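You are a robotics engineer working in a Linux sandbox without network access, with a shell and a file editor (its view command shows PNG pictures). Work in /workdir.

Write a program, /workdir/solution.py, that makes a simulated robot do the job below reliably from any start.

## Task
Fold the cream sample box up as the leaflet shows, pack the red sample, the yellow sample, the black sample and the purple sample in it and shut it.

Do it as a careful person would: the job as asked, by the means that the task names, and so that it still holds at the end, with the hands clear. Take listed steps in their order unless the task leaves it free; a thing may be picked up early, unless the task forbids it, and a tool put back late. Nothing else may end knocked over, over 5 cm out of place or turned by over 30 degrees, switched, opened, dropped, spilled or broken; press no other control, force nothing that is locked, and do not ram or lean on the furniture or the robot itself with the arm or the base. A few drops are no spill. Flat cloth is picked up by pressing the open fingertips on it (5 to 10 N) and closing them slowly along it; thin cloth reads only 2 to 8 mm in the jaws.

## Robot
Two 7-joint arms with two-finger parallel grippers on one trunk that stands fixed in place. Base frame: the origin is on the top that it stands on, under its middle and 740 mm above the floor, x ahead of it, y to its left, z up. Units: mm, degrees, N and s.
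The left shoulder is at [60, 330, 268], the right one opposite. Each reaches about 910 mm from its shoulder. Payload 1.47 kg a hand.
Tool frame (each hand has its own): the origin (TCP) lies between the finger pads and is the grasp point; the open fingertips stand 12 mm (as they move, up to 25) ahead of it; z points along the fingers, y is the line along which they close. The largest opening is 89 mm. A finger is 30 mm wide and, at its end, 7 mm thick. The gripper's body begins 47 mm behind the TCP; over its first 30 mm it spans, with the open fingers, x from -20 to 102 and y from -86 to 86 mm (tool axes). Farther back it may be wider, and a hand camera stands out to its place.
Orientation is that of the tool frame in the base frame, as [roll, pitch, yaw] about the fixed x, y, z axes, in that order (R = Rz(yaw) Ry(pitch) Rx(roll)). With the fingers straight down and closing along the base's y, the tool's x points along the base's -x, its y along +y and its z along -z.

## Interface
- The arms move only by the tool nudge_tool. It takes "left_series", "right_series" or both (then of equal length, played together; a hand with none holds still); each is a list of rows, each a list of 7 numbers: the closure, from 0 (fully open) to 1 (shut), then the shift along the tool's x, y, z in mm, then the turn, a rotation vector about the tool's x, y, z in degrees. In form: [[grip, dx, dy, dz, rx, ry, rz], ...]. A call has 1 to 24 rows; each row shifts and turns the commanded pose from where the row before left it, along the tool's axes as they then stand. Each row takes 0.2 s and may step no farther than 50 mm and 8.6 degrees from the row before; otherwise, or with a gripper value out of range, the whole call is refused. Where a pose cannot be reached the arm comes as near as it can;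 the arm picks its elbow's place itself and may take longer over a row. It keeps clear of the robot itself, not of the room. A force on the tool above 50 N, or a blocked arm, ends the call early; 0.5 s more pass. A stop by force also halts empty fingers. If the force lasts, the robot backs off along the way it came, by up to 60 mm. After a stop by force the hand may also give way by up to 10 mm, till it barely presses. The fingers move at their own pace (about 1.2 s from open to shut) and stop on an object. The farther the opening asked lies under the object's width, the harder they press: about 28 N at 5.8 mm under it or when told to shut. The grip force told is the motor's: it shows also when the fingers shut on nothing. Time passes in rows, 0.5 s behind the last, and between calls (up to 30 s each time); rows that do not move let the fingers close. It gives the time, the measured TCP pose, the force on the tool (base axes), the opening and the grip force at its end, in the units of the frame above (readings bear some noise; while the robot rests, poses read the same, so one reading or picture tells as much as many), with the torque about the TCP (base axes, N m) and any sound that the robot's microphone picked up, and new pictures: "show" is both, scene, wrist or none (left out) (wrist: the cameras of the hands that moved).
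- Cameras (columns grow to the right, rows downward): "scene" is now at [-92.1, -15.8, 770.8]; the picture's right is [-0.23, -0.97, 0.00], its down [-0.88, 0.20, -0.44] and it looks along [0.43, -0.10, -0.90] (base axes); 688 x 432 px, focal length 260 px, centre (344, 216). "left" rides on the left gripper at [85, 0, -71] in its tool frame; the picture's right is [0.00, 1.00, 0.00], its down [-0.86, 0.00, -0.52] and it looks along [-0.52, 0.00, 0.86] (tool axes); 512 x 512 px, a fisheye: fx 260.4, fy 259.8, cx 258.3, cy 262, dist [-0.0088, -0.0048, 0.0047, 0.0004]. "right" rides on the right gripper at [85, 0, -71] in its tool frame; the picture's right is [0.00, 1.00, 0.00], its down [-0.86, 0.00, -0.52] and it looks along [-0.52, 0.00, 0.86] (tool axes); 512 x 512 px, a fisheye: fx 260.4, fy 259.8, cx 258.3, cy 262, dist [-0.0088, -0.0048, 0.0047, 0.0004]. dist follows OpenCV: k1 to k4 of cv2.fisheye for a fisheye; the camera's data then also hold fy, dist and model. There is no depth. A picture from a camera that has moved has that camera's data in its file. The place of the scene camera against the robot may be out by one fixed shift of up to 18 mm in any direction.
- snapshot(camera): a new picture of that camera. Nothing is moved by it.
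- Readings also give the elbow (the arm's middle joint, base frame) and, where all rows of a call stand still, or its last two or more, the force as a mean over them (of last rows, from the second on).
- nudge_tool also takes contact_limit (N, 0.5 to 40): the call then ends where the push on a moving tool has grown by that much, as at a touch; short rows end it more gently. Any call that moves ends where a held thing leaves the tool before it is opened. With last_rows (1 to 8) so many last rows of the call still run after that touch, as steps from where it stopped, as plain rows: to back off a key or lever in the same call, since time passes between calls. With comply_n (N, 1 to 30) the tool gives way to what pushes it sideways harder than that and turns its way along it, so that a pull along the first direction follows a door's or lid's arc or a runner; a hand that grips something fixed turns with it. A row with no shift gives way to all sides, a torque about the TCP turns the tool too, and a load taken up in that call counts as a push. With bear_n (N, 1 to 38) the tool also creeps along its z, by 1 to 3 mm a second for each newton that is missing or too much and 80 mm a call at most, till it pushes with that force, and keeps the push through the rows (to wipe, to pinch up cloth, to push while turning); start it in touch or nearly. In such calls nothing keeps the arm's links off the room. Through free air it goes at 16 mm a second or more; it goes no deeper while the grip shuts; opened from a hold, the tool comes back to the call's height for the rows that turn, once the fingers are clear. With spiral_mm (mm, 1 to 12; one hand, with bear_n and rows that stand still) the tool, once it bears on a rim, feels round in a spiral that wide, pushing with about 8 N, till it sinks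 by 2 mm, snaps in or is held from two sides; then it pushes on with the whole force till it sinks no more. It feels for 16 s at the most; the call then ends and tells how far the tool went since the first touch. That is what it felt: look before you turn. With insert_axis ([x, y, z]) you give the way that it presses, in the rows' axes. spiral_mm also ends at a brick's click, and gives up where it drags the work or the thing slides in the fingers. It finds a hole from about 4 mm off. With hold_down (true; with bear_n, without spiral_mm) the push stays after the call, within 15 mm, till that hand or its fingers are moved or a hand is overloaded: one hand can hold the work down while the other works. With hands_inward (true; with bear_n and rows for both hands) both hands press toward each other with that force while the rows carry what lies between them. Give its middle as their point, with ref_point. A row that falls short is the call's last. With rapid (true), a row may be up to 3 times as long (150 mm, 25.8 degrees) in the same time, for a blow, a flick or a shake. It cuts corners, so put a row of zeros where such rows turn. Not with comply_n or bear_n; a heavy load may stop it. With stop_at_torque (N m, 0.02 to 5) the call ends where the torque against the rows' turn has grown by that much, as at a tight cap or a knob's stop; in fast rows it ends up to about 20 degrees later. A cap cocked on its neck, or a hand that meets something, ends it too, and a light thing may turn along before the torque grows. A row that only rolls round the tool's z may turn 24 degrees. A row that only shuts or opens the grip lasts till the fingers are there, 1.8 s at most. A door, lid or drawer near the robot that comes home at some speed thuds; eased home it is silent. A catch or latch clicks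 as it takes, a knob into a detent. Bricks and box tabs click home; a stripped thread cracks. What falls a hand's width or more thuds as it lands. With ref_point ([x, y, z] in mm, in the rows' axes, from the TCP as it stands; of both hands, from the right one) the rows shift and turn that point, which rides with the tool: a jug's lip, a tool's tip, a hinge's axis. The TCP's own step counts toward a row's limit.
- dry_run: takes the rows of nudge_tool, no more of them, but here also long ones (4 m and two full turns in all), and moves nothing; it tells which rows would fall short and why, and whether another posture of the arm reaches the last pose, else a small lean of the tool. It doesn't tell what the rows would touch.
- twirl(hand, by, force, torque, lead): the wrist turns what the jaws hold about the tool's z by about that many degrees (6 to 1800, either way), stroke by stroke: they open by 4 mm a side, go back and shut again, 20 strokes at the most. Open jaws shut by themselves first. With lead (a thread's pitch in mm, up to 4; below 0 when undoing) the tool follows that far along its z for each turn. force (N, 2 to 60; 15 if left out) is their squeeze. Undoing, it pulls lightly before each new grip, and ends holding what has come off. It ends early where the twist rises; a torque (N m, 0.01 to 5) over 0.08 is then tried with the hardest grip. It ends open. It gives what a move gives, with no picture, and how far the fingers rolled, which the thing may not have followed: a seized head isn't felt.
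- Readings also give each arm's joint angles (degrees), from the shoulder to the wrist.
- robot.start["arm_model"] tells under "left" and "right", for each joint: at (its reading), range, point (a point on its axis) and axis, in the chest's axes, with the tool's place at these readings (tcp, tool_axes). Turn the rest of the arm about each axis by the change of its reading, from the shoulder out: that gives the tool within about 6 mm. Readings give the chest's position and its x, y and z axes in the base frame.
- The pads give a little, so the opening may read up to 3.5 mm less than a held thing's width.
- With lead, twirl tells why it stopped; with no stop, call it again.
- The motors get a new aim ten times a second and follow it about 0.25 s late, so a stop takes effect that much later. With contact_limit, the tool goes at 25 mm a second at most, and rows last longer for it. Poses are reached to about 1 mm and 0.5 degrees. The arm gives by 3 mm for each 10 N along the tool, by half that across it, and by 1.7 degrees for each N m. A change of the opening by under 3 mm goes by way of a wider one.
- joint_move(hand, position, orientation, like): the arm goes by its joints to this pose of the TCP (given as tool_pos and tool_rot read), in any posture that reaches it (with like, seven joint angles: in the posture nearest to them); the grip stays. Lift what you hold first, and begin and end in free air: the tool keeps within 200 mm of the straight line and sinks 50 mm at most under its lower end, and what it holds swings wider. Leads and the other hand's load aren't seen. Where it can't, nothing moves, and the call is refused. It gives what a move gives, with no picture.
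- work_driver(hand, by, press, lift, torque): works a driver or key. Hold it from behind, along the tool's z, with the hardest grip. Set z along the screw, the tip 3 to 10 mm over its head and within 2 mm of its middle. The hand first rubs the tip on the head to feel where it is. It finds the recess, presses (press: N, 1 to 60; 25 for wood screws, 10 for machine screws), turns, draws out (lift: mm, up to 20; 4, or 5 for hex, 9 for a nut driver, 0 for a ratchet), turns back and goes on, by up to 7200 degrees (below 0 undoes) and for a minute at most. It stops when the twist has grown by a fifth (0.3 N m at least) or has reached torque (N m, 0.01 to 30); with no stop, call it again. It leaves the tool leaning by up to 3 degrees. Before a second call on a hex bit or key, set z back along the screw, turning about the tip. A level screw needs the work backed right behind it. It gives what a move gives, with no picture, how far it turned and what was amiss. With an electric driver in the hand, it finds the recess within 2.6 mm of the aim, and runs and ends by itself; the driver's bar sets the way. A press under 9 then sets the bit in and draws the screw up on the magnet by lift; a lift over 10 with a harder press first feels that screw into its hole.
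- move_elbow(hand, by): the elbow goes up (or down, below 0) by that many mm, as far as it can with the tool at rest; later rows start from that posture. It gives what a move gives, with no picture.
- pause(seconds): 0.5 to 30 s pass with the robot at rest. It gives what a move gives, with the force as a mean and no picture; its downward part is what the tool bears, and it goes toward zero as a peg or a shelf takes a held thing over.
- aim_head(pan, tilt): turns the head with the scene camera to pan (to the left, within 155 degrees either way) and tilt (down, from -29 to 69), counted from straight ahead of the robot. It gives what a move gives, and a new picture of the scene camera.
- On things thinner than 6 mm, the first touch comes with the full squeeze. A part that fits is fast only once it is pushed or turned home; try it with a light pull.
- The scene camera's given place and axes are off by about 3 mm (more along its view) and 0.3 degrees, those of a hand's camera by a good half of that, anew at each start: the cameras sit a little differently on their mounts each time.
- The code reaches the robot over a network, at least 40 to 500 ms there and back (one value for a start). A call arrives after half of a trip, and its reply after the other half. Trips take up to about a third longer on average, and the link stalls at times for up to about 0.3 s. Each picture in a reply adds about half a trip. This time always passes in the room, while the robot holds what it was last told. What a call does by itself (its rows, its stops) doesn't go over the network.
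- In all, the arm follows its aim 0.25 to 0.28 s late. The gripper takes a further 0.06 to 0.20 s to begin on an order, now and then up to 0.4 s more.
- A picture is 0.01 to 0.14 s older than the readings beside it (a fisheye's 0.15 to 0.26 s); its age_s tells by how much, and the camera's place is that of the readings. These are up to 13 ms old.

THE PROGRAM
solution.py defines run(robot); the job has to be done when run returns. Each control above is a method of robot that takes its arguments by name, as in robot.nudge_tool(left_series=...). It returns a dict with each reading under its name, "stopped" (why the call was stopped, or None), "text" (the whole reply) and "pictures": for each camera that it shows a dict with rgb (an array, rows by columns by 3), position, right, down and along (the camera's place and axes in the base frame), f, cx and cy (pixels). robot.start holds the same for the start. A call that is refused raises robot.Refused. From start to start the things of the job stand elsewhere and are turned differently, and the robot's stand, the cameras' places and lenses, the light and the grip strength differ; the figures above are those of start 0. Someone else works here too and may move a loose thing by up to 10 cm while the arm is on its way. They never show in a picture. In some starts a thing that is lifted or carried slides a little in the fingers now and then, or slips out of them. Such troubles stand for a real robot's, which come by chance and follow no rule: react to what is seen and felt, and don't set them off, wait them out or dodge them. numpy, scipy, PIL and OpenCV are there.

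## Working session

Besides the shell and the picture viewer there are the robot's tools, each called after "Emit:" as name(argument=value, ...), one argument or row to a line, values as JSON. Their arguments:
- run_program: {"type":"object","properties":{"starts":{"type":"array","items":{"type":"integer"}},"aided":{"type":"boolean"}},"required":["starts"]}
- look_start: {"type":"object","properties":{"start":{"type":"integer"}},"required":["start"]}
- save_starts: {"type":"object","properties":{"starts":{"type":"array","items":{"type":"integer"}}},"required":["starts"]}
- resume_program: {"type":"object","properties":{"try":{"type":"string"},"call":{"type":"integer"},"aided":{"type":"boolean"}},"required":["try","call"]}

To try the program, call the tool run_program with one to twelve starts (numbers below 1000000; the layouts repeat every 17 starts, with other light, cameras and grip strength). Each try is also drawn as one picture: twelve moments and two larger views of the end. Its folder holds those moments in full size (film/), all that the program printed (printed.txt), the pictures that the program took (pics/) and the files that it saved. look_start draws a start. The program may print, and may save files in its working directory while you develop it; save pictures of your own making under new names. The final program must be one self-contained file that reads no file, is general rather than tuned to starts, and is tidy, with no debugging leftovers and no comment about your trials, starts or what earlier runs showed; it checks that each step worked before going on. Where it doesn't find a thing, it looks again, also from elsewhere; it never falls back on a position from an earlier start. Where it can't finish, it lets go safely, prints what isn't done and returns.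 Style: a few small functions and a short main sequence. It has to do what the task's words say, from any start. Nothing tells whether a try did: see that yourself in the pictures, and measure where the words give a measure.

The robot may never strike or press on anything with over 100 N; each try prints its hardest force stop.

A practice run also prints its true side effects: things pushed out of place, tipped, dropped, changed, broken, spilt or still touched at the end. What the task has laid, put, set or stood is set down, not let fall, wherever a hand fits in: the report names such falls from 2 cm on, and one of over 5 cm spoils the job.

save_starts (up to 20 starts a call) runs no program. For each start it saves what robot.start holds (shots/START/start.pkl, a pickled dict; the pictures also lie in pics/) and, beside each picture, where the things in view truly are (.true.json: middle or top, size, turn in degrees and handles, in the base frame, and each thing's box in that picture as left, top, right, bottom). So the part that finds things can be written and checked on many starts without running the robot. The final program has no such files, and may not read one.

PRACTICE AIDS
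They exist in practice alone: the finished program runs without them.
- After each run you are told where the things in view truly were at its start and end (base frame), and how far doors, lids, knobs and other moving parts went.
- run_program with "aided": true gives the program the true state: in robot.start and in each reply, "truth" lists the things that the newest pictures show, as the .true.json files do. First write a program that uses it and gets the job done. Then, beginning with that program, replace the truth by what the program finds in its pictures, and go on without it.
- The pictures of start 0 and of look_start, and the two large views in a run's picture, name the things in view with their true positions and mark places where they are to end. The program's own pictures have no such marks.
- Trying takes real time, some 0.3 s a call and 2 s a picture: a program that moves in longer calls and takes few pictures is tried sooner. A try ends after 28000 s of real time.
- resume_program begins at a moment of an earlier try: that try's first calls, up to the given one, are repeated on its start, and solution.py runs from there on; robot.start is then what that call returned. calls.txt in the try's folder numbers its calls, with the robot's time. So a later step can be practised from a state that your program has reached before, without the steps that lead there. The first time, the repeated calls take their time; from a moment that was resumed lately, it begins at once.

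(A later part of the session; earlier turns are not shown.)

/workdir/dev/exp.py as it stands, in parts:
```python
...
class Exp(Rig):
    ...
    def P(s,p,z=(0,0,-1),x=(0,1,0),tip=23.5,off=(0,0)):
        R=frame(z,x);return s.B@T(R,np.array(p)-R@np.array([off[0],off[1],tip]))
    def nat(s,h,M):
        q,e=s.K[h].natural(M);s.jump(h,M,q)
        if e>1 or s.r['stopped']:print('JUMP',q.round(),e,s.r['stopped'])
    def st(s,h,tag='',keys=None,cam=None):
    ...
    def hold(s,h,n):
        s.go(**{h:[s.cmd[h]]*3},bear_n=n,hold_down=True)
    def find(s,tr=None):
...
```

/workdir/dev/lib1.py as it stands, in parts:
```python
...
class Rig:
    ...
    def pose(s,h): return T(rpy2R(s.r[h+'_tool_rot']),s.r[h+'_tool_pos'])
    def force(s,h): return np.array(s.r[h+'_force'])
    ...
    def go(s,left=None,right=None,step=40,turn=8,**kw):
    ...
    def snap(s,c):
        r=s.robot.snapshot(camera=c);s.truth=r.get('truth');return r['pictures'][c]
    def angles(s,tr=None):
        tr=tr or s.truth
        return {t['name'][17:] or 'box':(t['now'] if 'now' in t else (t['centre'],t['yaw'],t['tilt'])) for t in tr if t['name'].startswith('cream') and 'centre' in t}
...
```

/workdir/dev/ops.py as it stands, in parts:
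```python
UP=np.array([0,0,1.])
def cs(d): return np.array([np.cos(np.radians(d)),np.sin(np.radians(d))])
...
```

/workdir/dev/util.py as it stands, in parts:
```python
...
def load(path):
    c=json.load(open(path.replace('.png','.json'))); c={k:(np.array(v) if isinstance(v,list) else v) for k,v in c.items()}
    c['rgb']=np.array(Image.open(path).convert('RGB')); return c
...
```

View /workdir/runs/060_start7/film.png

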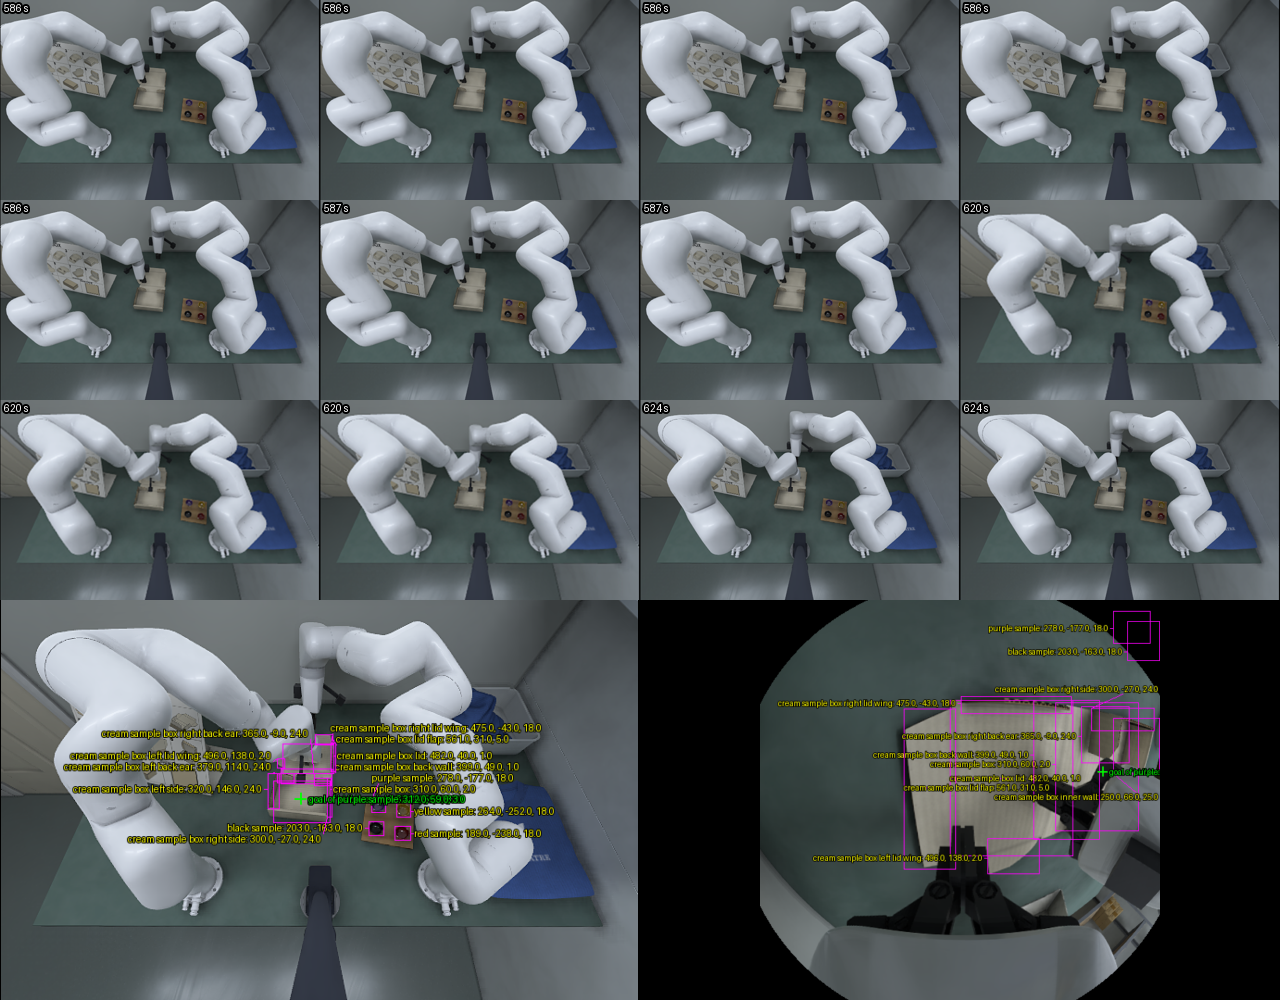

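View /workdir/start0/pics/000_scene.png

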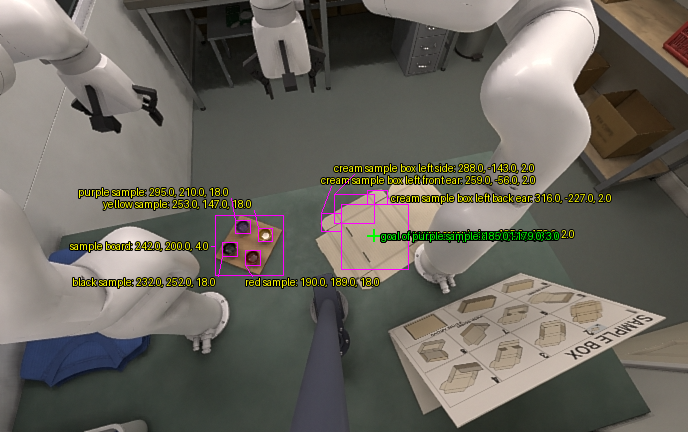

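```bash
cd /workdir/dev; python3 - <<'E'
import json
d=json.load(open('/workdir/shots/7/pics/000_scene.true.json')) if False else None
import glob
f=sorted(glob.glob('/workdir/shots/7/**/*scene*.true.json',recursive=True))[0]
d=json.load(open(f))
for t in (d if isinstance(d,list) else d.get('things',d)):
    if 'flap' in t['name'] or t['name'].endswith('lid') or 'goal' in t['name'] or t['name']=='cream sample box' or 'red' in t['name']: print(t)
E
cat > t1.py <<'E'
def run(robot):
    g=Exp(robot);g.snap('scene');g.find(g.truth);P=g.P;X=(1,0,0);Y=(0,1,0);h='right'
    g.grip['right']=1;g.grip['left']=1;Z=(0,0.12,-1)
    g.go(left=[P((-60,135,100),(0.15,-0.1,-1),(-1,0,0))]);g.nat('left',P((0,128,100),Z,(0,-1,0)));g.go(left=[P((0,128,30),Z,(0,-1,0))]);g.go(left=[P((0,128,5),Z,(0,-1,0))],step=20);g.hold('left',35);g.st('left','hold',['box'])
    g.find();L=37.5
    Q=lambda a,b:g.P((0,234.1+a,1.5+b),(0,0,-1),Y,24.0,(-15,0))
    g.nat(h,Q(L+10,70));g.go(right=[Q(L+10,5)]);g.go(right=[Q(L+10,-3),Q(L+9,-3)],step=4);g.st(h,'down',['flap'])
    for d in(0,3,6,8):
        g.go(right=[Q(L-d,-3)],step=4);g.st(h,f'd{d}',['flap'])
    i=8
    for a in(0,4,8,12,16,20,25,30,40):
        g.go(right=[Q(*((L-i)*cs(a)+[0,-1.5]))],step=1.5);g.st(h,f'a{a}',['flap'])
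    g.st('left','hold',['box'])
E
./mk
```

```text
{'name': 'cream sample box', 'centre': [163.0, 130.0, 2.0], 'size': [173.0, 133.0, 3.0], 'yaw': -98.0, 'tilt': 0, 'foot_top_z': [0.0, 3.0], 'box': [233, 208, 300, 262]}
{'name': 'red sample', 'centre': [189.0, -238.0, 18.0], 'size': [42.0, 42.0, 20.0], 'yaw': -11.0, 'tilt': 0, 'foot_top_z': [8.0, 28.0], 'box': [387, 183, 403, 198]}
{'name': 'cream sample box lid flap', 'centre': [413.0, 94.0, 2.0], 'handles': [[424.0, 93.0, 2.0]], 'moves': 'turns', 'axis': [-0.14, -0.99, 0.0], 'pivot': [395.0, 97.0, 2.0], 'now': 0.0, 'shut_open': [90.0, 0.0], 'box': [238, 146, 290, 161]}
{'name': 'cream sample box lid', 'centre': [335.0, 106.0, 2.0], 'moves': 'turns', 'axis': [-0.14, -0.99, 0.0], 'pivot': [274.0, 114.0, 2.0], 'now': -0.0, 'shut_open': [90.0, 0.0], 'box': [236, 156, 295, 199]}
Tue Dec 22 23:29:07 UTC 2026
```

Emit:
resume_program(
  try="055_start7",
  call=330,
  aided=true,
)

```text
start 7: the program ran to its end; ended at 621 s after 22 calls; force stops 0; side effects: sample box lid is still touched; sample box flap is still touched; picture: runs/061_start7/film.png
truly, at the start (base frame, mm): cream sample box middle [163.0, 130.0, 2.0], turned -98.0 degrees; red sample middle [189.0, -238.0, 18.0], turned -11.0 degrees; cream sample box inside top [165.0, 130.0, 3.0], turned -98.0 degrees; yellow sample middle [264.0, -252.0, 18.0], turned -11.0 degrees; black sample middle [203.0, -163.0, 18.0], turned -11.0 degrees; purple sample middle [278.0, -177.0, 18.0], turned -11.0 degrees; blue work t-shirt middle [592.0, -533.0, 48.0], its own corners (two of the hem, then the upper outer ends) [[498.0, -541.0, 8.0], [602.0, -513.0, 6.0], [512.0, -662.0, 16.0], [523.0, -473.0, 5.0]], the middle of its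 top edge [703.0, -565.0, 8.0], 12% lying open; cream sample box lid flap middle [413.0, 94.0, 2.0], turned to 0.0 degrees (shut 90.0, open 0.0); cream sample box right lid wing middle [324.0, 8.0, 2.0], turned to 0.0 degrees (shut 90.0, open 0.0); cream sample box lid middle [335.0, 106.0, 2.0], turned to -0.0 degrees (shut 90.0, open 0.0); white laundry tub middle [600.0, -555.0, 45.0], turned -90.0 degrees; cream sample box left lid wing middle [351.0, 203.0, 2.0], turned to 0.0 degrees (shut 90.0, open 0.0); cream sample box right back ear middle [236.0, 10.0, 2.0], turned to 0.0 degrees (shut 90.0, open 0.0); cream sample box back wall middle [252.0, 118.0, 2.0], turned to -0.0 degrees (shut 90.0, open 0.0); cream sample box left back ear middle [266.0, 225.0, 2.0], turned to 0.0 degrees (shut 90.0, open 0.0); folded blue work t-shirt middle [189.0, -564.0, 29.0], turned -89.0 degrees
truly, at the end (base frame, mm): cream sample box middle [306.0, 62.0, 2.0], turned -97.0 degrees; red sample middle [189.0, -238.0, 18.0], turned -11.0 degrees; cream sample box inside top [307.0, 62.0, 3.0], turned -97.0 degrees; yellow sample middle [264.0, -252.0, 18.0], turned -11.0 degrees; black sample middle [203.0, -163.0, 18.0], turned -11.0 degrees; purple sample middle [278.0, -177.0, 18.0], turned -11.0 degrees; cream sample box lid flap middle [555.0, 33.0, 19.0], turned to 12.9 degrees (shut 90.0, open 0.0); cream sample box back wall middle [394.0, 52.0, 1.0], turned to -0.3 degrees (shut 90.0, open 0.0); cream sample box lid middle [478.0, 42.0, 7.0], turned to 5.7 degrees (shut 90.0, open 0.0); cream sample box right back ear middle [360.0, -6.0, 24.0], turned to 92.4 degrees (shut 90.0, open 0.0); cream sample box left back ear middle [375.0, 116.0, 24.0], turned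 to 91.2 degrees (shut 90.0, open 0.0); cream sample box right lid wing middle [469.0, -40.0, 24.0], turned to 85.9 degrees (shut 90.0, open 0.0); cream sample box left lid wing middle [492.0, 140.0, 8.0], turned to 0.6 degrees (shut 90.0, open 0.0); cream sample box right side middle [296.0, -24.0, 24.0], turned to 88.9 degrees (shut 90.0, open 0.0); cream sample box left side middle [316.0, 149.0, 24.0], turned to 88.9 degrees (shut 90.0, open 0.0); cream sample box inner wall middle [246.0, 69.0, 25.0], turned to 95.0 degrees (shut 90.0, open 0.0)
truly, parts that move: cream sample box lid flap turns from 90 (shut) to 0 (open) degrees: 0 at the start, 0 to 12.9 on the way, 12.9 at the end; cream sample box right lid wing turns from 90 (shut) to 0 (open) degrees: 0 at the start, 0 to 85.9 on the way, 85.9 at the end; cream sample box lid turns from 90 (shut) to 0 (open) degrees: -0 at the start, -0 to 5.7 on the way, 5.7 at the end; cream sample box left lid wing turns from 90 (shut) to 0 (open) degrees: 0 at the start, 0 to 0.6 on the way, 0.6 at the end; cream sample box right back ear turns from 90 (shut) to 0 (open) degrees: 0 at the start, 0 to 92.4 on the way, 92.4 at the end; cream sample box back wall turns from 90 (shut) to 0 (open) degrees: -0 at the start, -0.3 to -0 on the way, -0.3 at the end; cream sample box left back ear turns from 90 (shut) to 0 (open) degrees: 0 at the start, 0 to 91.2 on the way, 91.2 at the end; cream sample box left side turns from 90 (shut) to 0 (open) degrees: 88.9 at the start, 88.9 to 88.9 on the way, 88.9 at the end
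hold l [  1.  130.2   4.5] e [0. 0. 0.] F [ -5.3 -10.5  32.7] b=([306.0, 63.0, 2.0], -96.0, 0) 
down r [ -0.2 297.8   0.6] e [-0.1  2.1  1.6] F [-0.5  0.8  4. ] lf=0.2 
d0 r [  0.7 289.1   0.9] e [0.7 2.4 1.9] F [0.2 2.3 3.4] lf=0.2 
d3 r [  0.3 286.6   0.9] e [0.4 2.9 1.9] F [1.3 3.1 4.2] lf=0.2 
d6 r [  0.3 286.6   1.1] e [0.5 5.7 2.1] F [-2.8  7.7  1. ] lf=0.2 
d8 r [  0.5 286.6   1.3] e [0.6 7.5 2.3] F [-2.8 11.8  0. ] lf=0.4 
a0 r [  0.6 286.8   2.9] e [0.8 7.7 2.4] F [-3.4 11.6  0.3] lf=1.0 
a4 r [  0.8 286.5   4.5] e [0.9 7.5 1.9] F [-4.7 10.8 -0.1] lf=1.4 
a8 r [  1.  286.6   6.8] e [1.1 7.9 2.2] F [-3.7 10.9  0.6] lf=1.5 
a12 r [  1.2 286.2   9.5] e [1.4 7.8 2.9] F [-4.5 12.7  0.4] lf=1.8 
a16 r [  1.2 286.4  11.1] e [1.4 8.5 2.5] F [-3.1 12.2  0.3] lf=1.8 
a20 r [  1.2 285.9  13.3] e [1.3 8.6 2.7] F [-2.2 11.6  0.4] lf=2.1 
a25 r [  1.5 285.7  15.8] e [1.6 9.3 2.8] F [-2.6 13.   1. ] lf=2.9 
a30 r [  1.4 285.2  19.3] e [ 1.6 10.   4.1] F [-4.2 14.   0.5] lf=6.5 
a40 r [  1.6 283.9  24. ] e [ 1.9 11.5  4.5] F [-3.3 17.   1. ] lf=12.9 
hold l [  1.3 128.5   4.8] e [0.6 0.2 0.2] F [ -4.5 -11.4  34.9] b=([306.0, 62.0, 2.0], -97.0, 0)
```

```bash
cd /workdir/dev
cat >> ops.py <<'E'
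def fold3(g,h,o,u,L,k,over=160,m=12,dwell=5,deep=2,N=9,top=56):
    o=np.array([o[0],o[1],1.5]);u3=np.array([u[0],u[1],0.]);ub=g.B[:3,:3]@u3
    Q=lambda a,b:g.P(o+u3*a+UP*b,(0,0,-1),u3,24.0,(-15,0))
    g.go(**{h:[(Q(L+10,40),1),Q(L+10,5)]})
    d=6
    for n in range(4):
        g.go(**{h:([Q(L+10,-3),Q(L+9,-3)] if n==0 else [])+[Q(L-d,-3)]},step=5)
        f=g.force(h)@ub;sh=(g.pose(h)-Q(L,-2))[:3,3]@ub
        print('seek',d,round(f,1),round(sh,1),g.force(h)[2],(g.pose(h)-Q(L,-1.5))[2,3])
        if f>N-1 or n==3:break
        d+=min(6,(N+0.5-f)/1.6)
    g.B=g.B.copy();g.B[:3,3]+=ub*sh;i=d+sh;print('i',i)
    path=[Q(*((L-np.interp(d,[0,30,top],[i,i,2]))*cs(d)+[0,-1.5])) for d in np.r_[np.arange(0,31,3),np.arange(36,top+1,5)]]
    g.go(**{h:path},step=6);g.st(h,'pass1',k)
    E=lambda a:Q(*(L*cs(a)+1.5*cs(a-90)-[0,m]))
    A=lambda a,o=1.5:Q(*((L-m)*cs(a)+o*cs(a-90)))
    g.go(**{h:[Q(L*0.85,L*0.8),Q(L+3,L*0.6),Q(L+3,2)]},step=20);g.st(h,'back',k)
    g.go(**{h:[E(a) for a in(24,33,41,51,61,72,83)]+[A(a) for a in np.arange(96,140,13)]+[A(a) for a in np.linspace(135,over,4)[1:]]+[A(over,1.5-deep)]},step=10);g.st(h,'over',k)
    g.r=g.robot.pause(seconds=dwell);g.st(h,'max',k)
    g.go(**{h:[A(a,3) for a in(150,130,110,90,75)]+[Q(12,L+20)]},step=20);g.st(h,'rest',k,cam=h)
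E
cat > t1.py <<'E'
def run(robot):
    g=Exp(robot);g.snap('scene');g.find(g.truth);P=g.P;X=(1,0,0);Y=(0,1,0);h='right'
    g.grip['right']=1;g.grip['left']=1;Z=(0,0.2,-1)
    g.go(left=[P((-60,135,100),(0.15,-0.1,-1),(-1,0,0))]);g.nat('left',P((0,155,100),Z,(0,-1,0)));g.go(left=[P((0,155,30),Z,(0,-1,0))]);g.go(left=[P((0,155,6),Z,(0,-1,0))],step=20);g.hold('left',30);g.st('left','hold',['box'])
    g.find();L=37.5
    g.nat(h,P((0,297,70),(0,0,-1),Y))
    fold3(g,h,(0,234.1),(0,1),37.5,['lid'],over=165,m=14);g.st('left','hold',['box'])
    if g.angles().get('lid flap',0)<30:return
    g.cmd['left']=g.pose('left')
    g.go(left=[P((0,155,100),Z,(0,-1,0))]);g.nat('left',P((-145,188,110),(0,0,-1),(-1,0,0)))
    Z=(-0.15,0,-1)
    g.go(right=[P((0,260,100),(0,0,-1),Y)]);g.nat('right',P((5,185,100),Z,X))
    g.go(right=[P((5,185,6),Z,X)],step=20);g.hold('right',30)
    g.snap('scene');g.find(g.truth)
    fold3(g,'left',(-82,188),(-1,0),37.5,['lid'],over=155,deep=1,m=14)
    g.cmd['right']=g.pose('right')
    g.go(right=[P((5,185,80),Z,X),P((150,175,120),(-0.2,0,-1),X)],left=[P((-130,175,120),(0.1,0,-1),(-1,0,0))]);g.A('end')
E
./mk
```

```text
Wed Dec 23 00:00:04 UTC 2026
```

Emit:
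resume_program(
  try="055_start7",
  call=330,
  aided=true,
)

```text
start 7: the program ran to its end; ended at 661 s after 33 calls; force stops 0; side effects: none; picture: runs/062_start7/film.png
truly, at the start (base frame, mm): cream sample box middle [163.0, 130.0, 2.0], turned -98.0 degrees; red sample middle [189.0, -238.0, 18.0], turned -11.0 degrees; cream sample box inside top [165.0, 130.0, 3.0], turned -98.0 degrees; yellow sample middle [264.0, -252.0, 18.0], turned -11.0 degrees; black sample middle [203.0, -163.0, 18.0], turned -11.0 degrees; purple sample middle [278.0, -177.0, 18.0], turned -11.0 degrees; blue work t-shirt middle [592.0, -533.0, 48.0], its own corners (two of the hem, then the upper outer ends) [[498.0, -541.0, 8.0], [602.0, -513.0, 6.0], [512.0, -662.0, 16.0], [523.0, -473.0, 5.0]], the middle of its top edge [703.0, -565.0, 8.0], 12% lying open; cream sample box lid flap middle [413.0, 94.0, 2.0], turned to 0.0 degrees (shut 90.0, open 0.0); cream sample box right lid wing middle [324.0, 8.0, 2.0], turned to 0.0 degrees (shut 90.0, open 0.0); cream sample box lid middle [335.0, 106.0, 2.0], turned to -0.0 degrees (shut 90.0, open 0.0); white laundry tub middle [600.0, -555.0, 45.0], turned -90.0 degrees; cream sample box left lid wing middle [351.0, 203.0, 2.0], turned to 0.0 degrees (shut 90.0, open 0.0); cream sample box right back ear middle [236.0, 10.0, 2.0], turned to 0.0 degrees (shut 90.0, open 0.0); cream sample box back wall middle [252.0, 118.0, 2.0], turned to -0.0 degrees (shut 90.0, open 0.0); cream sample box left back ear middle [266.0, 225.0, 2.0], turned to 0.0 degrees (shut 90.0, open 0.0); folded blue work t-shirt middle [189.0, -564.0, 29.0], turned -89.0 degrees
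truly, at the end (base frame, mm): cream sample box middle [309.0, 64.0, 2.0], turned -97.0 degrees; red sample middle [189.0, -238.0, 18.0], turned -11.0 degrees; cream sample box inside top [310.0, 64.0, 3.0], turned -97.0 degrees; yellow sample middle [264.0, -252.0, 18.0], turned -11.0 degrees; black sample middle [203.0, -163.0, 18.0], turned -11.0 degrees; purple sample middle [278.0, -177.0, 18.0], turned -11.0 degrees; cream sample box right lid wing middle [474.0, -39.0, 18.0], turned to 85.8 degrees (shut 90.0, open 0.0); cream sample box left lid wing middle [493.0, 129.0, 18.0], turned to 79.0 degrees (shut 90.0, open 0.0); cream sample box left back ear middle [378.0, 118.0, 24.0], turned to 91.2 degrees (shut 90.0, open 0.0); cream sample box right back ear middle [363.0, -4.0, 24.0], turned to 92.4 degrees (shut 90.0, open 0.0); cream sample box lid flap middle [546.0, 37.0, 19.0], turned to 76.2 degrees (shut 90.0, open 0.0); cream sample box lid middle [481.0, 44.0, 2.0], turned to 0.0 degrees (shut 90.0, open 0.0); cream sample box back wall middle [397.0, 54.0, 2.0], turned to -0.0 degrees (shut 90.0, open 0.0); cream sample box right side middle [299.0, -22.0, 24.0], turned to 88.9 degrees (shut 90.0, open 0.0); cream sample box left side middle [319.0, 151.0, 24.0], turned to 88.9 degrees (shut 90.0, open 0.0); sample board middle [234.0, -207.0, 4.0], turned -11.0 degrees
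truly, parts that move: cream sample box lid flap turns from 90 (shut) to 0 (open) degrees: 0 at the start, 0 to 130.9 on the way, 76.2 at the end; cream sample box right lid wing turns from 90 (shut) to 0 (open) degrees: 0 at the start, 0 to 85.9 on the way, 85.8 at the end; cream sample box lid turns from 90 (shut) to 0 (open) degrees: -0 at the start, -0 to 0.2 on the way, 0 at the end; cream sample box left lid wing turns from 90 (shut) to 0 (open) degrees: 0 at the start, 0 to 135.5 on the way, 79 at the end; cream sample box right back ear turns from 90 (shut) to 0 (open) degrees: 0 at the start, 0 to 92.4 on the way, 92.4 at the end; cream sample box back wall turns from 90 (shut) to 0 (open) degrees: -0 at the start, -0.2 to -0 on the way, -0 at the end; cream sample box left back ear turns from 90 (shut) to 0 (open) degrees: 0 at the start, 0 to 91.2 on the way, 91.2 at the end; cream sample box left side turns from 90 (shut) to 0 (open) degrees: 88.9 at the start, 88.9 to 88.9 on the way, 88.9 at the end
hold l [  1.2 158.    5.8] e [0. 0. 0.] F [-3.5 -9.  27.9] b=([307.0, 62.0, 2.0], -97.0, 0) 
seek 6 11.3 0.4 0.3 0.8999999999999986
i 6.412123867848546
pass1 r [  2.1 273.1  30.4] e [2.2 3.9 0.5] F [-1.   6.4  1.2] llw=0.6 l=0.2 lf=53.0 rlw=85.9 
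back r [  1.  289.5   3.7] e [0. 0. 0.] F [ 0.1 -0.4 -0.2] llw=0.6 l=0.2 lf=23.0 rlw=85.9 
over r [  0.4 235.9  20.9] e [ 0.7 10.3 13.3] F [ 2.1 14.1 14.4] llw=0.6 l=0.2 lf=130.1 rlw=85.9 
max r [  0.4 235.8  20.5] e [ 0.7 10.2 12.9] F [ 1.7 13.9 13.9] llw=0.6 l=0.2 lf=130.9 rlw=85.9 
rest r [ -0.  260.3  58.9] e [0. 0. 0.] F [ 0.5  0.6 -0.5] llw=0.6 l=0.2 lf=76.2 rlw=85.9 
hold l [ -0.2 155.1   6.1] e [0.8 0.8 0.2] F [-3.1 -7.9 29.7] b=([308.0, 61.0, 2.0], -97.0, 0) 
seek 6 6.8 -0.8 4.9 0.5
seek 7.71089845263043 9.7 -0.9 6.7 0.5
i 6.790931024211117
pass1 l [-121.1  188.9   30.3] e [-4.2  1.   0.4] F [-6.2  0.7  0.6] llw=52.8 l=0.1 lf=76.2 rlw=85.9 
back l [-138.5  188.8    5.2] e [0. 0. 0.] F [-0.1 -0.7  0.4] llw=22.7 l=0.1 lf=76.2 rlw=85.9 
over l [-82.  190.8  19.3] e [-6.9  2.5  6.9] F [-14.7  -2.8  11.5] llw=135.1 l=0.1 lf=76.2 rlw=85.9 
max l [-81.7 190.9  19.2] e [-6.7  2.6  6.8] F [-14.4  -2.3  10.5] llw=135.5 l=0.1 lf=76.2 rlw=85.8 
rest l [-109.2  186.9   60.5] e [0. 0. 0.] F [-0.7 -0.7 -0.7] llw=79.0 l=0.1 lf=76.2 rlw=85.8 
end ([309.0, 64.0, 2.0], -97.0, 0) lbe=91 llw=79 ls=89 lf=76 rbe=92 rlw=86 rs=89
```

```bash
cd /workdir; grep -v "hardest\|stops so far\|joints allow" runs/062_start7/log.txt | sed -n '28,50p;76,100p' | cut -c1-200
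```

```text
    r [578.2, 27.8, 53.9] [-179.9, -0.5, -6.5] F[6.5, 0.2, 1.2] g0.0 q[33.4, 41.9, 1.7, 86.3, -1.8, 51.4, 42.3]
#11 nudge_tool {'right_series': 4} t=609.5 STOP=None
    l [456.8, 44.3, 29.1] [-179.9, 11.3, 173.8] F[-8.0, 4.0, 29.1] g0.0 q[36.3, 19.3, -0.3, 132.9, -17.1, 18.8, -134.4]
    r [594.8, 27.1, 27.2] [180.0, 0.0, -6.3] F[-0.4, -0.1, -0.2] g0.0 q[32.4, 47.5, 1.7, 81.2, -1.6, 51.3, 41.0]
#12 nudge_tool {'right_series': 15} t=613.6 STOP=None
    l [456.4, 44.0, 29.2] [179.9, 12.8, 173.4] F[-11.4, 5.5, 28.7] g0.0 q[38.2, 19.0, -2.2, 133.8, -19.5, 17.0, -132.2]
    r [542.3, 33.5, 44.4] [-179.4, 1.6, -6.9] F[13.8, -3.7, 14.4] g0.0 q[28.6, 39.4, 9.7, 93.0, -6.1, 49.0, 47.1]
#13 pause {'seconds': 5} t=619.4 STOP=None
    l [456.4, 43.9, 29.2] [179.9, 12.8, 173.4] F[-11.7, 6.0, 30.0] g0.0 q[38.3, 19.0, -2.2, 133.8, -19.5, 17.0, -132.2]
    r [542.2, 33.5, 44.0] [-179.4, 1.7, -6.9] F[13.6, -3.3, 13.9] g0.0 q[28.5, 39.4, 9.7, 93.0, -6.0, 49.0, 47.0]
#14 nudge_tool {'right_series': 7} t=621.6 STOP=None
    l [456.9, 44.4, 29.1] [-179.9, 11.3, 173.8] F[-7.5, 4.0, 29.7] g0.0 q[36.3, 19.3, -0.3, 132.8, -17.1, 18.7, -134.4]
    r [565.9, 31.4, 82.4] [-179.9, 0.0, -6.8] F[0.5, -0.6, -0.5] g0.0 q[28.6, 38.5, 8.9, 87.5, -6.7, 54.5, 46.3]
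#15 snapshot {'camera': 'right'} t=None STOP=None
#16 nudge_tool {'left_series': 3} t=623.4 STOP=None
    l [455.5, 46.1, 108.7] [179.7, 11.5, 173.2] F[0.6, 0.4, 0.1] g0.0 q[33.6, 7.7, 3.5, 132.2, -12.7, 30.8, -139.4]
    r [566.3, 31.6, 82.3] [-179.9, 0.0, -6.8] F[0.1, -0.9, -0.5] g0.0 q[28.6, 38.6, 8.9, 87.4, -6.7, 54.5, 46.3]
#17 joint_move {'hand': 'left', 'position': [510.9505460235374, 183.8391160507852, 133.5], 'orientation': [-179.99999999999997, 0.0, 83.33725239203676], 'like': [np.float64(17.94830828484718), np.floa
    l [510.8, 184.2, 133.4] [179.9, 0.2, 83.2] F[-0.2, -0.2, -1.0] g0.0 q[23.7, 7.7, -5.9, 124.3, 1.3, 48.0, 100.1]
    r [566.4, 31.6, 82.4] [-179.9, 0.0, -6.8] F[-0.1, 0.9, 0.3] g0.0 q[28.6, 38.6, 8.9, 87.4, -6.7, 54.5, 46.3]
#18 nudge_tool {'right_series': 2} t=630.4 STOP=None
    l [510.7, 184.1, 133.4] [179.9, 0.2, 83.1] F[-0.2, -0.9, 1.1] g0.0 q[23.7, 7.7, -5.9, 124.3, 1.3, 48.0, 100.1]
    r [566.2, 31.7, 123.3] [-179.9, -0.1, -6.9] F[0.2, 0.1, 0.2] g0.0 q[28.5, 35.4, 9.2, 85.5, -6.1, 59.5, 46.0]
#28 nudge_tool {'left_series': 15} t=650.5 STOP=None
    l [507.7, 124.7, 42.8] [179.2, 2.0, 83.6] F[-1.2, 14.9, 11.5] g0.0 q[22.4, 20.4, 1.7, 124.7, 2.0, 33.5, 106.0]
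    r [494.5, 34.8, 28.7] [-179.7, 9.8, -96.8] F[-8.0, -9.7, 27.5] g0.0 q[37.1, 30.9, 1.6, 112.4, 11.9, 30.0, 125.3]
#29 pause {'seconds': 5} t=656.3 STOP=None
    l [507.8, 124.5, 42.7] [179.1, 2.1, 83.6] F[-0.7, 14.6, 10.5] g0.0 q[22.4, 20.5, 1.7, 124.7, 2.0, 33.4, 106.0]
    r [494.9, 34.9, 28.5] [-179.7, 9.8, -96.8] F[-8.2, -10.3, 29.2] g0.0 q[37.1, 30.9, 1.6, 112.5, 11.9, 29.9, 125.3]
#30 nudge_tool {'left_series': 7} t=658.5 STOP=None
    l [506.9, 151.3, 84.0] [179.6, -0.2, 83.5] F[-0.6, 0.8, -0.7] g0.0 q[22.2, 14.0, -0.3, 125.3, -0.3, 40.3, 105.6]
    r [495.0, 35.4, 28.5] [-179.4, 8.4, -96.8] F[-6.9, -6.8, 27.3] g0.0 q[38.7, 31.3, 0.2, 111.6, 10.3, 31.1, 127.2]
#31 snapshot {'camera': 'left'} t=None STOP=None
#32 nudge_tool {'left_series': 6, 'right_series': 6} t=660.9 STOP=None
    l [497.7, 176.0, 142.1] [-179.7, 5.9, 83.8] F[0.6, 0.3, -0.6] g0.0 q[17.7, 4.6, -0.5, 126.8, 7.9, 48.0, 95.7]
    r [463.3, -111.8, 126.6] [179.6, 11.6, -95.9] F[-0.1, -0.1, -0.4] g0.0 q[27.8, 2.9, -2.7, 133.4, 16.4, 39.2, 108.6]
#33 snapshot {'camera': 'scene'} t=None STOP=None
```

View /workdir/runs/062_start7/film.png

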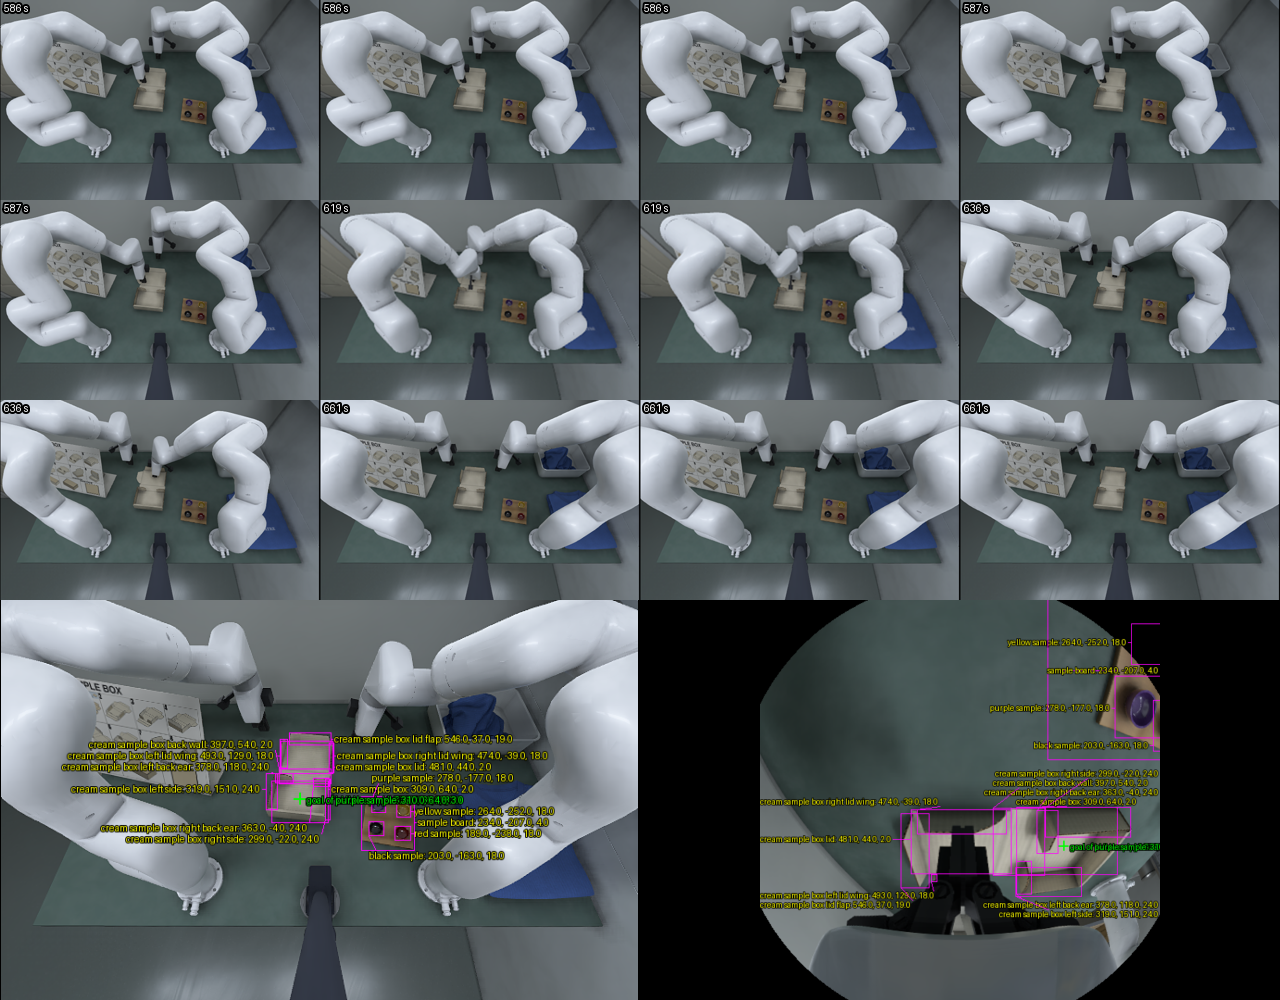

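```bash
cd /workdir; ls runs/062_start7/film; python3 -c "
import cv2,glob
f=sorted(glob.glob('runs/062_start7/film/*'))
a=cv2.imread(f[5]);b=cv2.imread(f[11]);print(a.shape)
import numpy as np
c=np.hstack([cv2.resize(x[0:230,220:440],None,fx=3,fy=3,interpolation=cv2.INTER_CUBIC) for x in(a,b)]);cv2.imwrite('/tmp/a.png',c)"
```

```text
00_586s.png
01_586s.png
02_586s.png
03_587s.png
04_587s.png
05_619s.png
06_619s.png
07_636s.png
08_636s.png
09_661s.png
10_661s.png
11_661s.png
(400, 640, 3)
```

View /tmp/a.png

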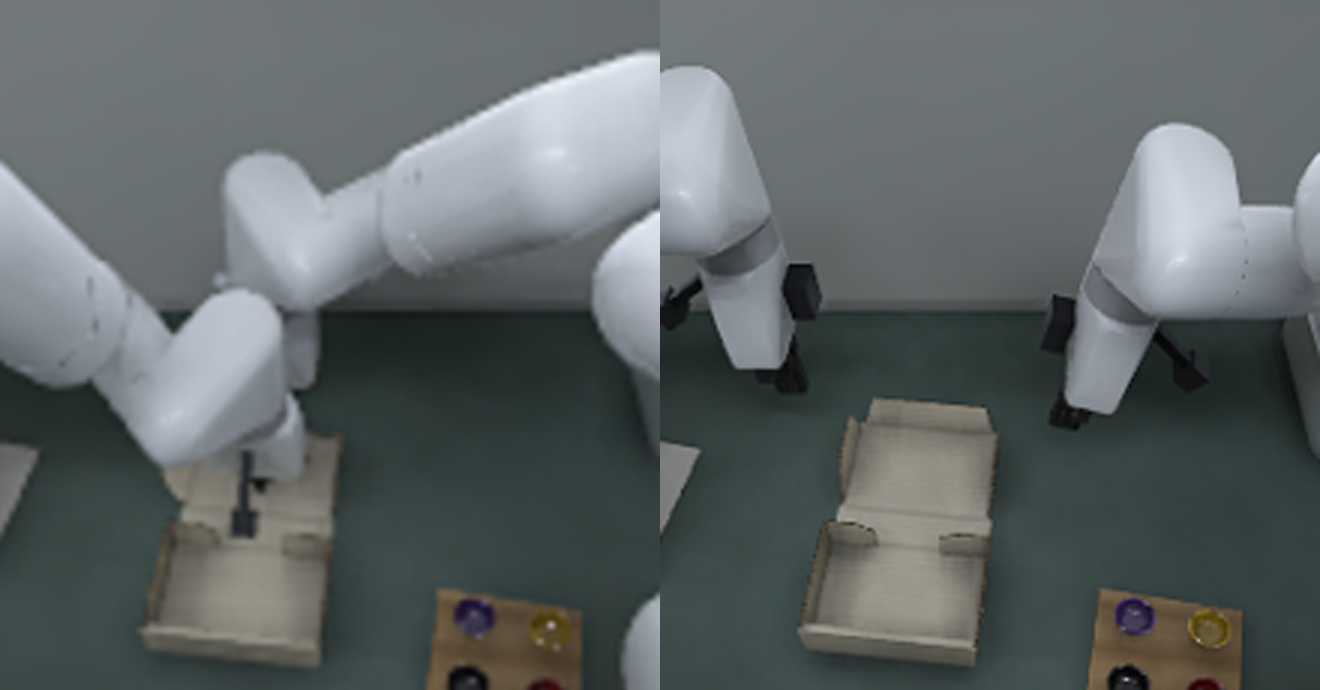

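```bash
cd /workdir/dev
cat >> ops.py <<'E'
def press(g,h,p,z,x,n=9):
    M=lambda d:g.P((p[0],p[1],d),z,x)
    g.go(**{h:[M(90)]});g.go(**{h:[M(12)]});g.go(**{h:[M(4-n)]},step=6);g.st(h,'press',['box'])
def unpress(g,h,up=90):
    M=g.cmd[h].copy();M[2,3]+=up;g.go(**{h:[M]})
def pass2(g,h,o,u,L,k,over=160,m=12,dwell=5,deep=2):
    o=np.array([o[0],o[1],1.5]);u3=np.array([u[0],u[1],0.])
    Q=lambda a,b:g.P(o+u3*a+UP*b,(0,0,-1),u3,24.0,(-15,0))
    E=lambda a:Q(*(L*cs(a)+1.5*cs(a-90)-[0,m]))
    A=lambda a,o=1.5:Q(*((L-m)*cs(a)+o*cs(a-90)))
    g.nat(h,Q(25,90));g.go(**{h:[Q(25,L-m)]})
    g.go(**{h:[A(a) for a in np.arange(83,140,13)]+[A(a) for a in np.linspace(135,over,4)[1:]]+[A(over,1.5-deep)]},step=10);g.st(h,'over',k)
    g.r=g.robot.pause(seconds=dwell);g.st(h,'max',k)
    g.go(**{h:[A(a,3) for a in(150,130,110,90,75)]+[Q(12,L+50)]},step=20);g.st(h,'rest',k,cam=h)
E
cat > t1.py <<'E'
def run(robot):
    g=Exp(robot);g.snap('scene');g.find(g.truth);P=g.P;X=(1,0,0);Y=(0,1,0);h='right'
    g.grip['right']=1;g.grip['left']=1;Z=(-0.15,0,-1)
    press(g,'right',(40,185),Z,X,5)
    pass2(g,'left',(-82,188),(-1,0),37.5,['lid'],over=153,m=14,deep=1)
    unpress(g,'right');g.go(right=[P((150,260,120),(0,0,-1),X)])
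    Z=(0,0.35,-1)
    g.nat('left',P((0,140,110),Z,(-1,0,0)));press(g,'left',(0,140),Z,(-1,0,0),7)
    g.snap('scene');g.find(g.truth)
    pass2(g,'right',(0,234.1),(0,1),37.5,['lid'],over=168,m=14,deep=2)
    unpress(g,'left');Z=(0,0.15,-1)
    press(g,'left',(0,10),Z,(-1,0,0),7)
    g.snap('scene');g.find(g.truth);g.A('end')
E
./mk
```

```text
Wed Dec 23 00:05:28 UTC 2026
```

Emit:
resume_program(
  try="062_start7",
  call=363,
  aided=true,
)

```text
start 7: the program ran to its end; ended at 713 s after 29 calls; force stops 0; side effects: sample box is still touched; picture: runs/063_start7/film.png
truly, at the start (base frame, mm): cream sample box middle [163.0, 130.0, 2.0], turned -98.0 degrees; red sample middle [189.0, -238.0, 18.0], turned -11.0 degrees; cream sample box inside top [165.0, 130.0, 3.0], turned -98.0 degrees; yellow sample middle [264.0, -252.0, 18.0], turned -11.0 degrees; black sample middle [203.0, -163.0, 18.0], turned -11.0 degrees; purple sample middle [278.0, -177.0, 18.0], turned -11.0 degrees; blue work t-shirt middle [592.0, -533.0, 48.0], its own corners (two of the hem, then the upper outer ends) [[498.0, -541.0, 8.0], [602.0, -513.0, 6.0], [512.0, -662.0, 16.0], [523.0, -473.0, 5.0]], the middle of its top edge [703.0, -565.0, 8.0], 12% lying open; cream sample box lid flap middle [413.0, 94.0, 2.0], turned to 0.0 degrees (shut 90.0, open 0.0); cream sample box right lid wing middle [324.0, 8.0, 2.0], turned to 0.0 degrees (shut 90.0, open 0.0); cream sample box lid middle [335.0, 106.0, 2.0], turned to -0.0 degrees (shut 90.0, open 0.0); white laundry tub middle [600.0, -555.0, 45.0], turned -90.0 degrees; cream sample box left lid wing middle [351.0, 203.0, 2.0], turned to 0.0 degrees (shut 90.0, open 0.0); cream sample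 box right back ear middle [236.0, 10.0, 2.0], turned to 0.0 degrees (shut 90.0, open 0.0); cream sample box back wall middle [252.0, 118.0, 2.0], turned to -0.0 degrees (shut 90.0, open 0.0); cream sample box left back ear middle [266.0, 225.0, 2.0], turned to 0.0 degrees (shut 90.0, open 0.0); folded blue work t-shirt middle [189.0, -564.0, 29.0], turned -89.0 degrees
truly, at the end (base frame, mm): cream sample box middle [312.0, 63.0, 2.0], turned -97.0 degrees; red sample middle [189.0, -238.0, 18.0], turned -11.0 degrees; cream sample box inside top [313.0, 63.0, 3.0], turned -97.0 degrees; yellow sample middle [264.0, -252.0, 18.0], turned -11.0 degrees; black sample middle [203.0, -163.0, 18.0], turned -11.0 degrees; purple sample middle [278.0, -177.0, 18.0], turned -11.0 degrees; cream sample box inner wall middle [252.0, 70.0, 25.0], turned to 95.2 degrees (shut 90.0, open 0.0); cream sample box wall top middle [249.0, 70.0, 47.0], turned to 83.9 degrees (shut 90.0, open 0.0); cream sample box front wall middle [245.0, 71.0, 24.0], turned to 89.4 degrees (shut 90.0, open 0.0); cream sample box left back ear middle [381.0, 117.0, 24.0], turned to 91.1 degrees (shut 90.0, open 0.0); cream sample box right back ear middle [366.0, -5.0, 24.0], turned to 92.3 degrees (shut 90.0, open 0.0); cream sample box back wall middle [400.0, 53.0, 2.0], turned to 0.1 degrees (shut 90.0, open 0.0); cream sample box left side middle [322.0, 150.0, 24.0], turned to 88.8 degrees (shut 90.0, open 0.0); cream sample box right side middle [302.0, -23.0, 24.0], turned to 88.9 degrees (shut 90.0, open 0.0); cream sample box lid flap middle [542.0, 37.0, 20.0], turned to 98.9 degrees (shut 90.0, open 0.0); cream sample box lid middle [484.0, 43.0, 2.0], turned to -0.0 degrees (shut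 90.0, open 0.0)
truly, parts that move: cream sample box lid flap turns from 90 (shut) to 0 (open) degrees: 0 at the start, 0 to 168.4 on the way, 98.9 at the end; cream sample box right lid wing turns from 90 (shut) to 0 (open) degrees: 0 at the start, 0 to 85.9 on the way, 85.8 at the end; cream sample box lid turns from 90 (shut) to 0 (open) degrees: -0 at the start, -0 to 0.2 on the way, -0 at the end; cream sample box left lid wing turns from 90 (shut) to 0 (open) degrees: 0 at the start, 0 to 154.1 on the way, 91.1 at the end; cream sample box right back ear turns from 90 (shut) to 0 (open) degrees: 0 at the start, 0 to 92.4 on the way, 92.3 at the end; cream sample box back wall turns from 90 (shut) to 0 (open) degrees: -0 at the start, -0.2 to 0.1 on the way, 0.1 at the end; cream sample box left back ear turns from 90 (shut) to 0 (open) degrees: 0 at the start, 0 to 91.2 on the way, 91.1 at the end; cream sample box left side turns from 90 (shut) to 0 (open) degrees: 88.9 at the start, 88.8 to 88.9 on the way, 88.8 at the end
press r [ 38.2 187.    5.6] e [-1.7  2.1  6.6] F [ 2.4 -2.7 11.7] b=([310.0, 65.0, 2.0], -97.0, 0) 
over l [-76.7 188.4  14.6] e [-0.4  0.5  1.5] F [-2.2 -0.3  2.5] llw=153.6 l=0.0 lf=76.2 rlw=85.8 
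max l [-76.6 188.5  14.4] e [-0.3  0.5  1.3] F [-1.9  0.8  1.6] llw=154.1 l=0.0 lf=76.2 rlw=85.8 
rest l [-109.   187.4   89.7] e [0. 0. 0.] F [-0.2  0.2 -1.4] llw=91.1 l=0.0 lf=76.1 rlw=85.8 
press l [  0.7 141.5   3.9] e [0.8 1.3 6.8] F [-3.3 -3.8 15.7] b=([312.0, 64.0, 2.0], -97.0, 0) 
over r [  0.4 226.1   8.9] e [0.5 0.1 2.5] F [1.  0.9 3.5] llw=91.1 l=0.1 lf=167.4 rlw=85.8 
max r [  0.3 226.    8.5] e [ 0.4 -0.   2.1] F [0.6 1.2 2. ] llw=91.1 l=0.1 lf=168.4 rlw=85.8 
rest r [  1.1 261.4  91.2] e [0. 0. 0.] F [ 0.5 -0.8  0.4] llw=91.1 l=0.1 lf=99.0 rlw=85.8 
press l [ 0.4 12.5  3.7] e [0.4 2.4 6.7] F [-3.  -3.1 17.5] b=([312.0, 63.0, 2.0], -97.0, 0) 
end ([312.0, 63.0, 2.0], -97.0, 0) fw=89 iw=95 lbe=91 ls=89 lf=99 rbe=92 rs=89 wt=84
```

```bash
cd /workdir/dev
cat > t1.py <<'E'
def run(robot):
    g=Exp(robot);g.snap('scene');g.find(g.truth);P=g.P;X=(1,0,0);Y=(0,1,0);h='right'
    g.grip['right']=1;g.grip['left']=1;k=['lid','back']
    g.cmd['left'][2,3]-=7;g.go(left=[g.cmd['left']])
    Q=lambda a,b:g.P((0,111.6+a,1.5+b),(0,0,-1),Y,24.0,(-15,0));L=124
    g.go(right=[Q(L+10,60)]);g.go(right=[Q(L+10,4)]);g.go(right=[Q(L+10,-3),Q(L-3,-3)],step=4);g.st(h,'seek',k)
    for a in(4,10,20,35,50):
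        g.go(right=[Q(*((L-3)*cs(b)+[0,-1.5])) for b in np.linspace(a/2,a,4)[1:] if a<15 or b>a-15],step=8);g.st(h,f'a{a}',k)
    g.go(right=[Q(L*0.8,L*0.72),Q(L+3,L*0.5),Q(L+3,20)],step=20);g.st(h,'back',k)
    def C(be,ph,m=18): 
        p=np.array([-45.1,0])+45.1*cs(be)+L*cs(ph)+1.5*cs(ph-90)-m*cs(max(ph,90));return Q(*p)
    for be,ph in((0,25),(10,40),(25,55),(40,70),(55,85),(70,100)):
        g.go(right=[C(be,ph)],step=12);g.st(h,f'{be}/{ph}',k)
    g.r=g.robot.pause(seconds=3)
    g.go(right=[C(50,80),C(35,60),C(20,40)],step=20);g.st(h,'rest',k,cam='scene')
E
./mk
```

```text
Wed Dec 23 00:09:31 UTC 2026
```

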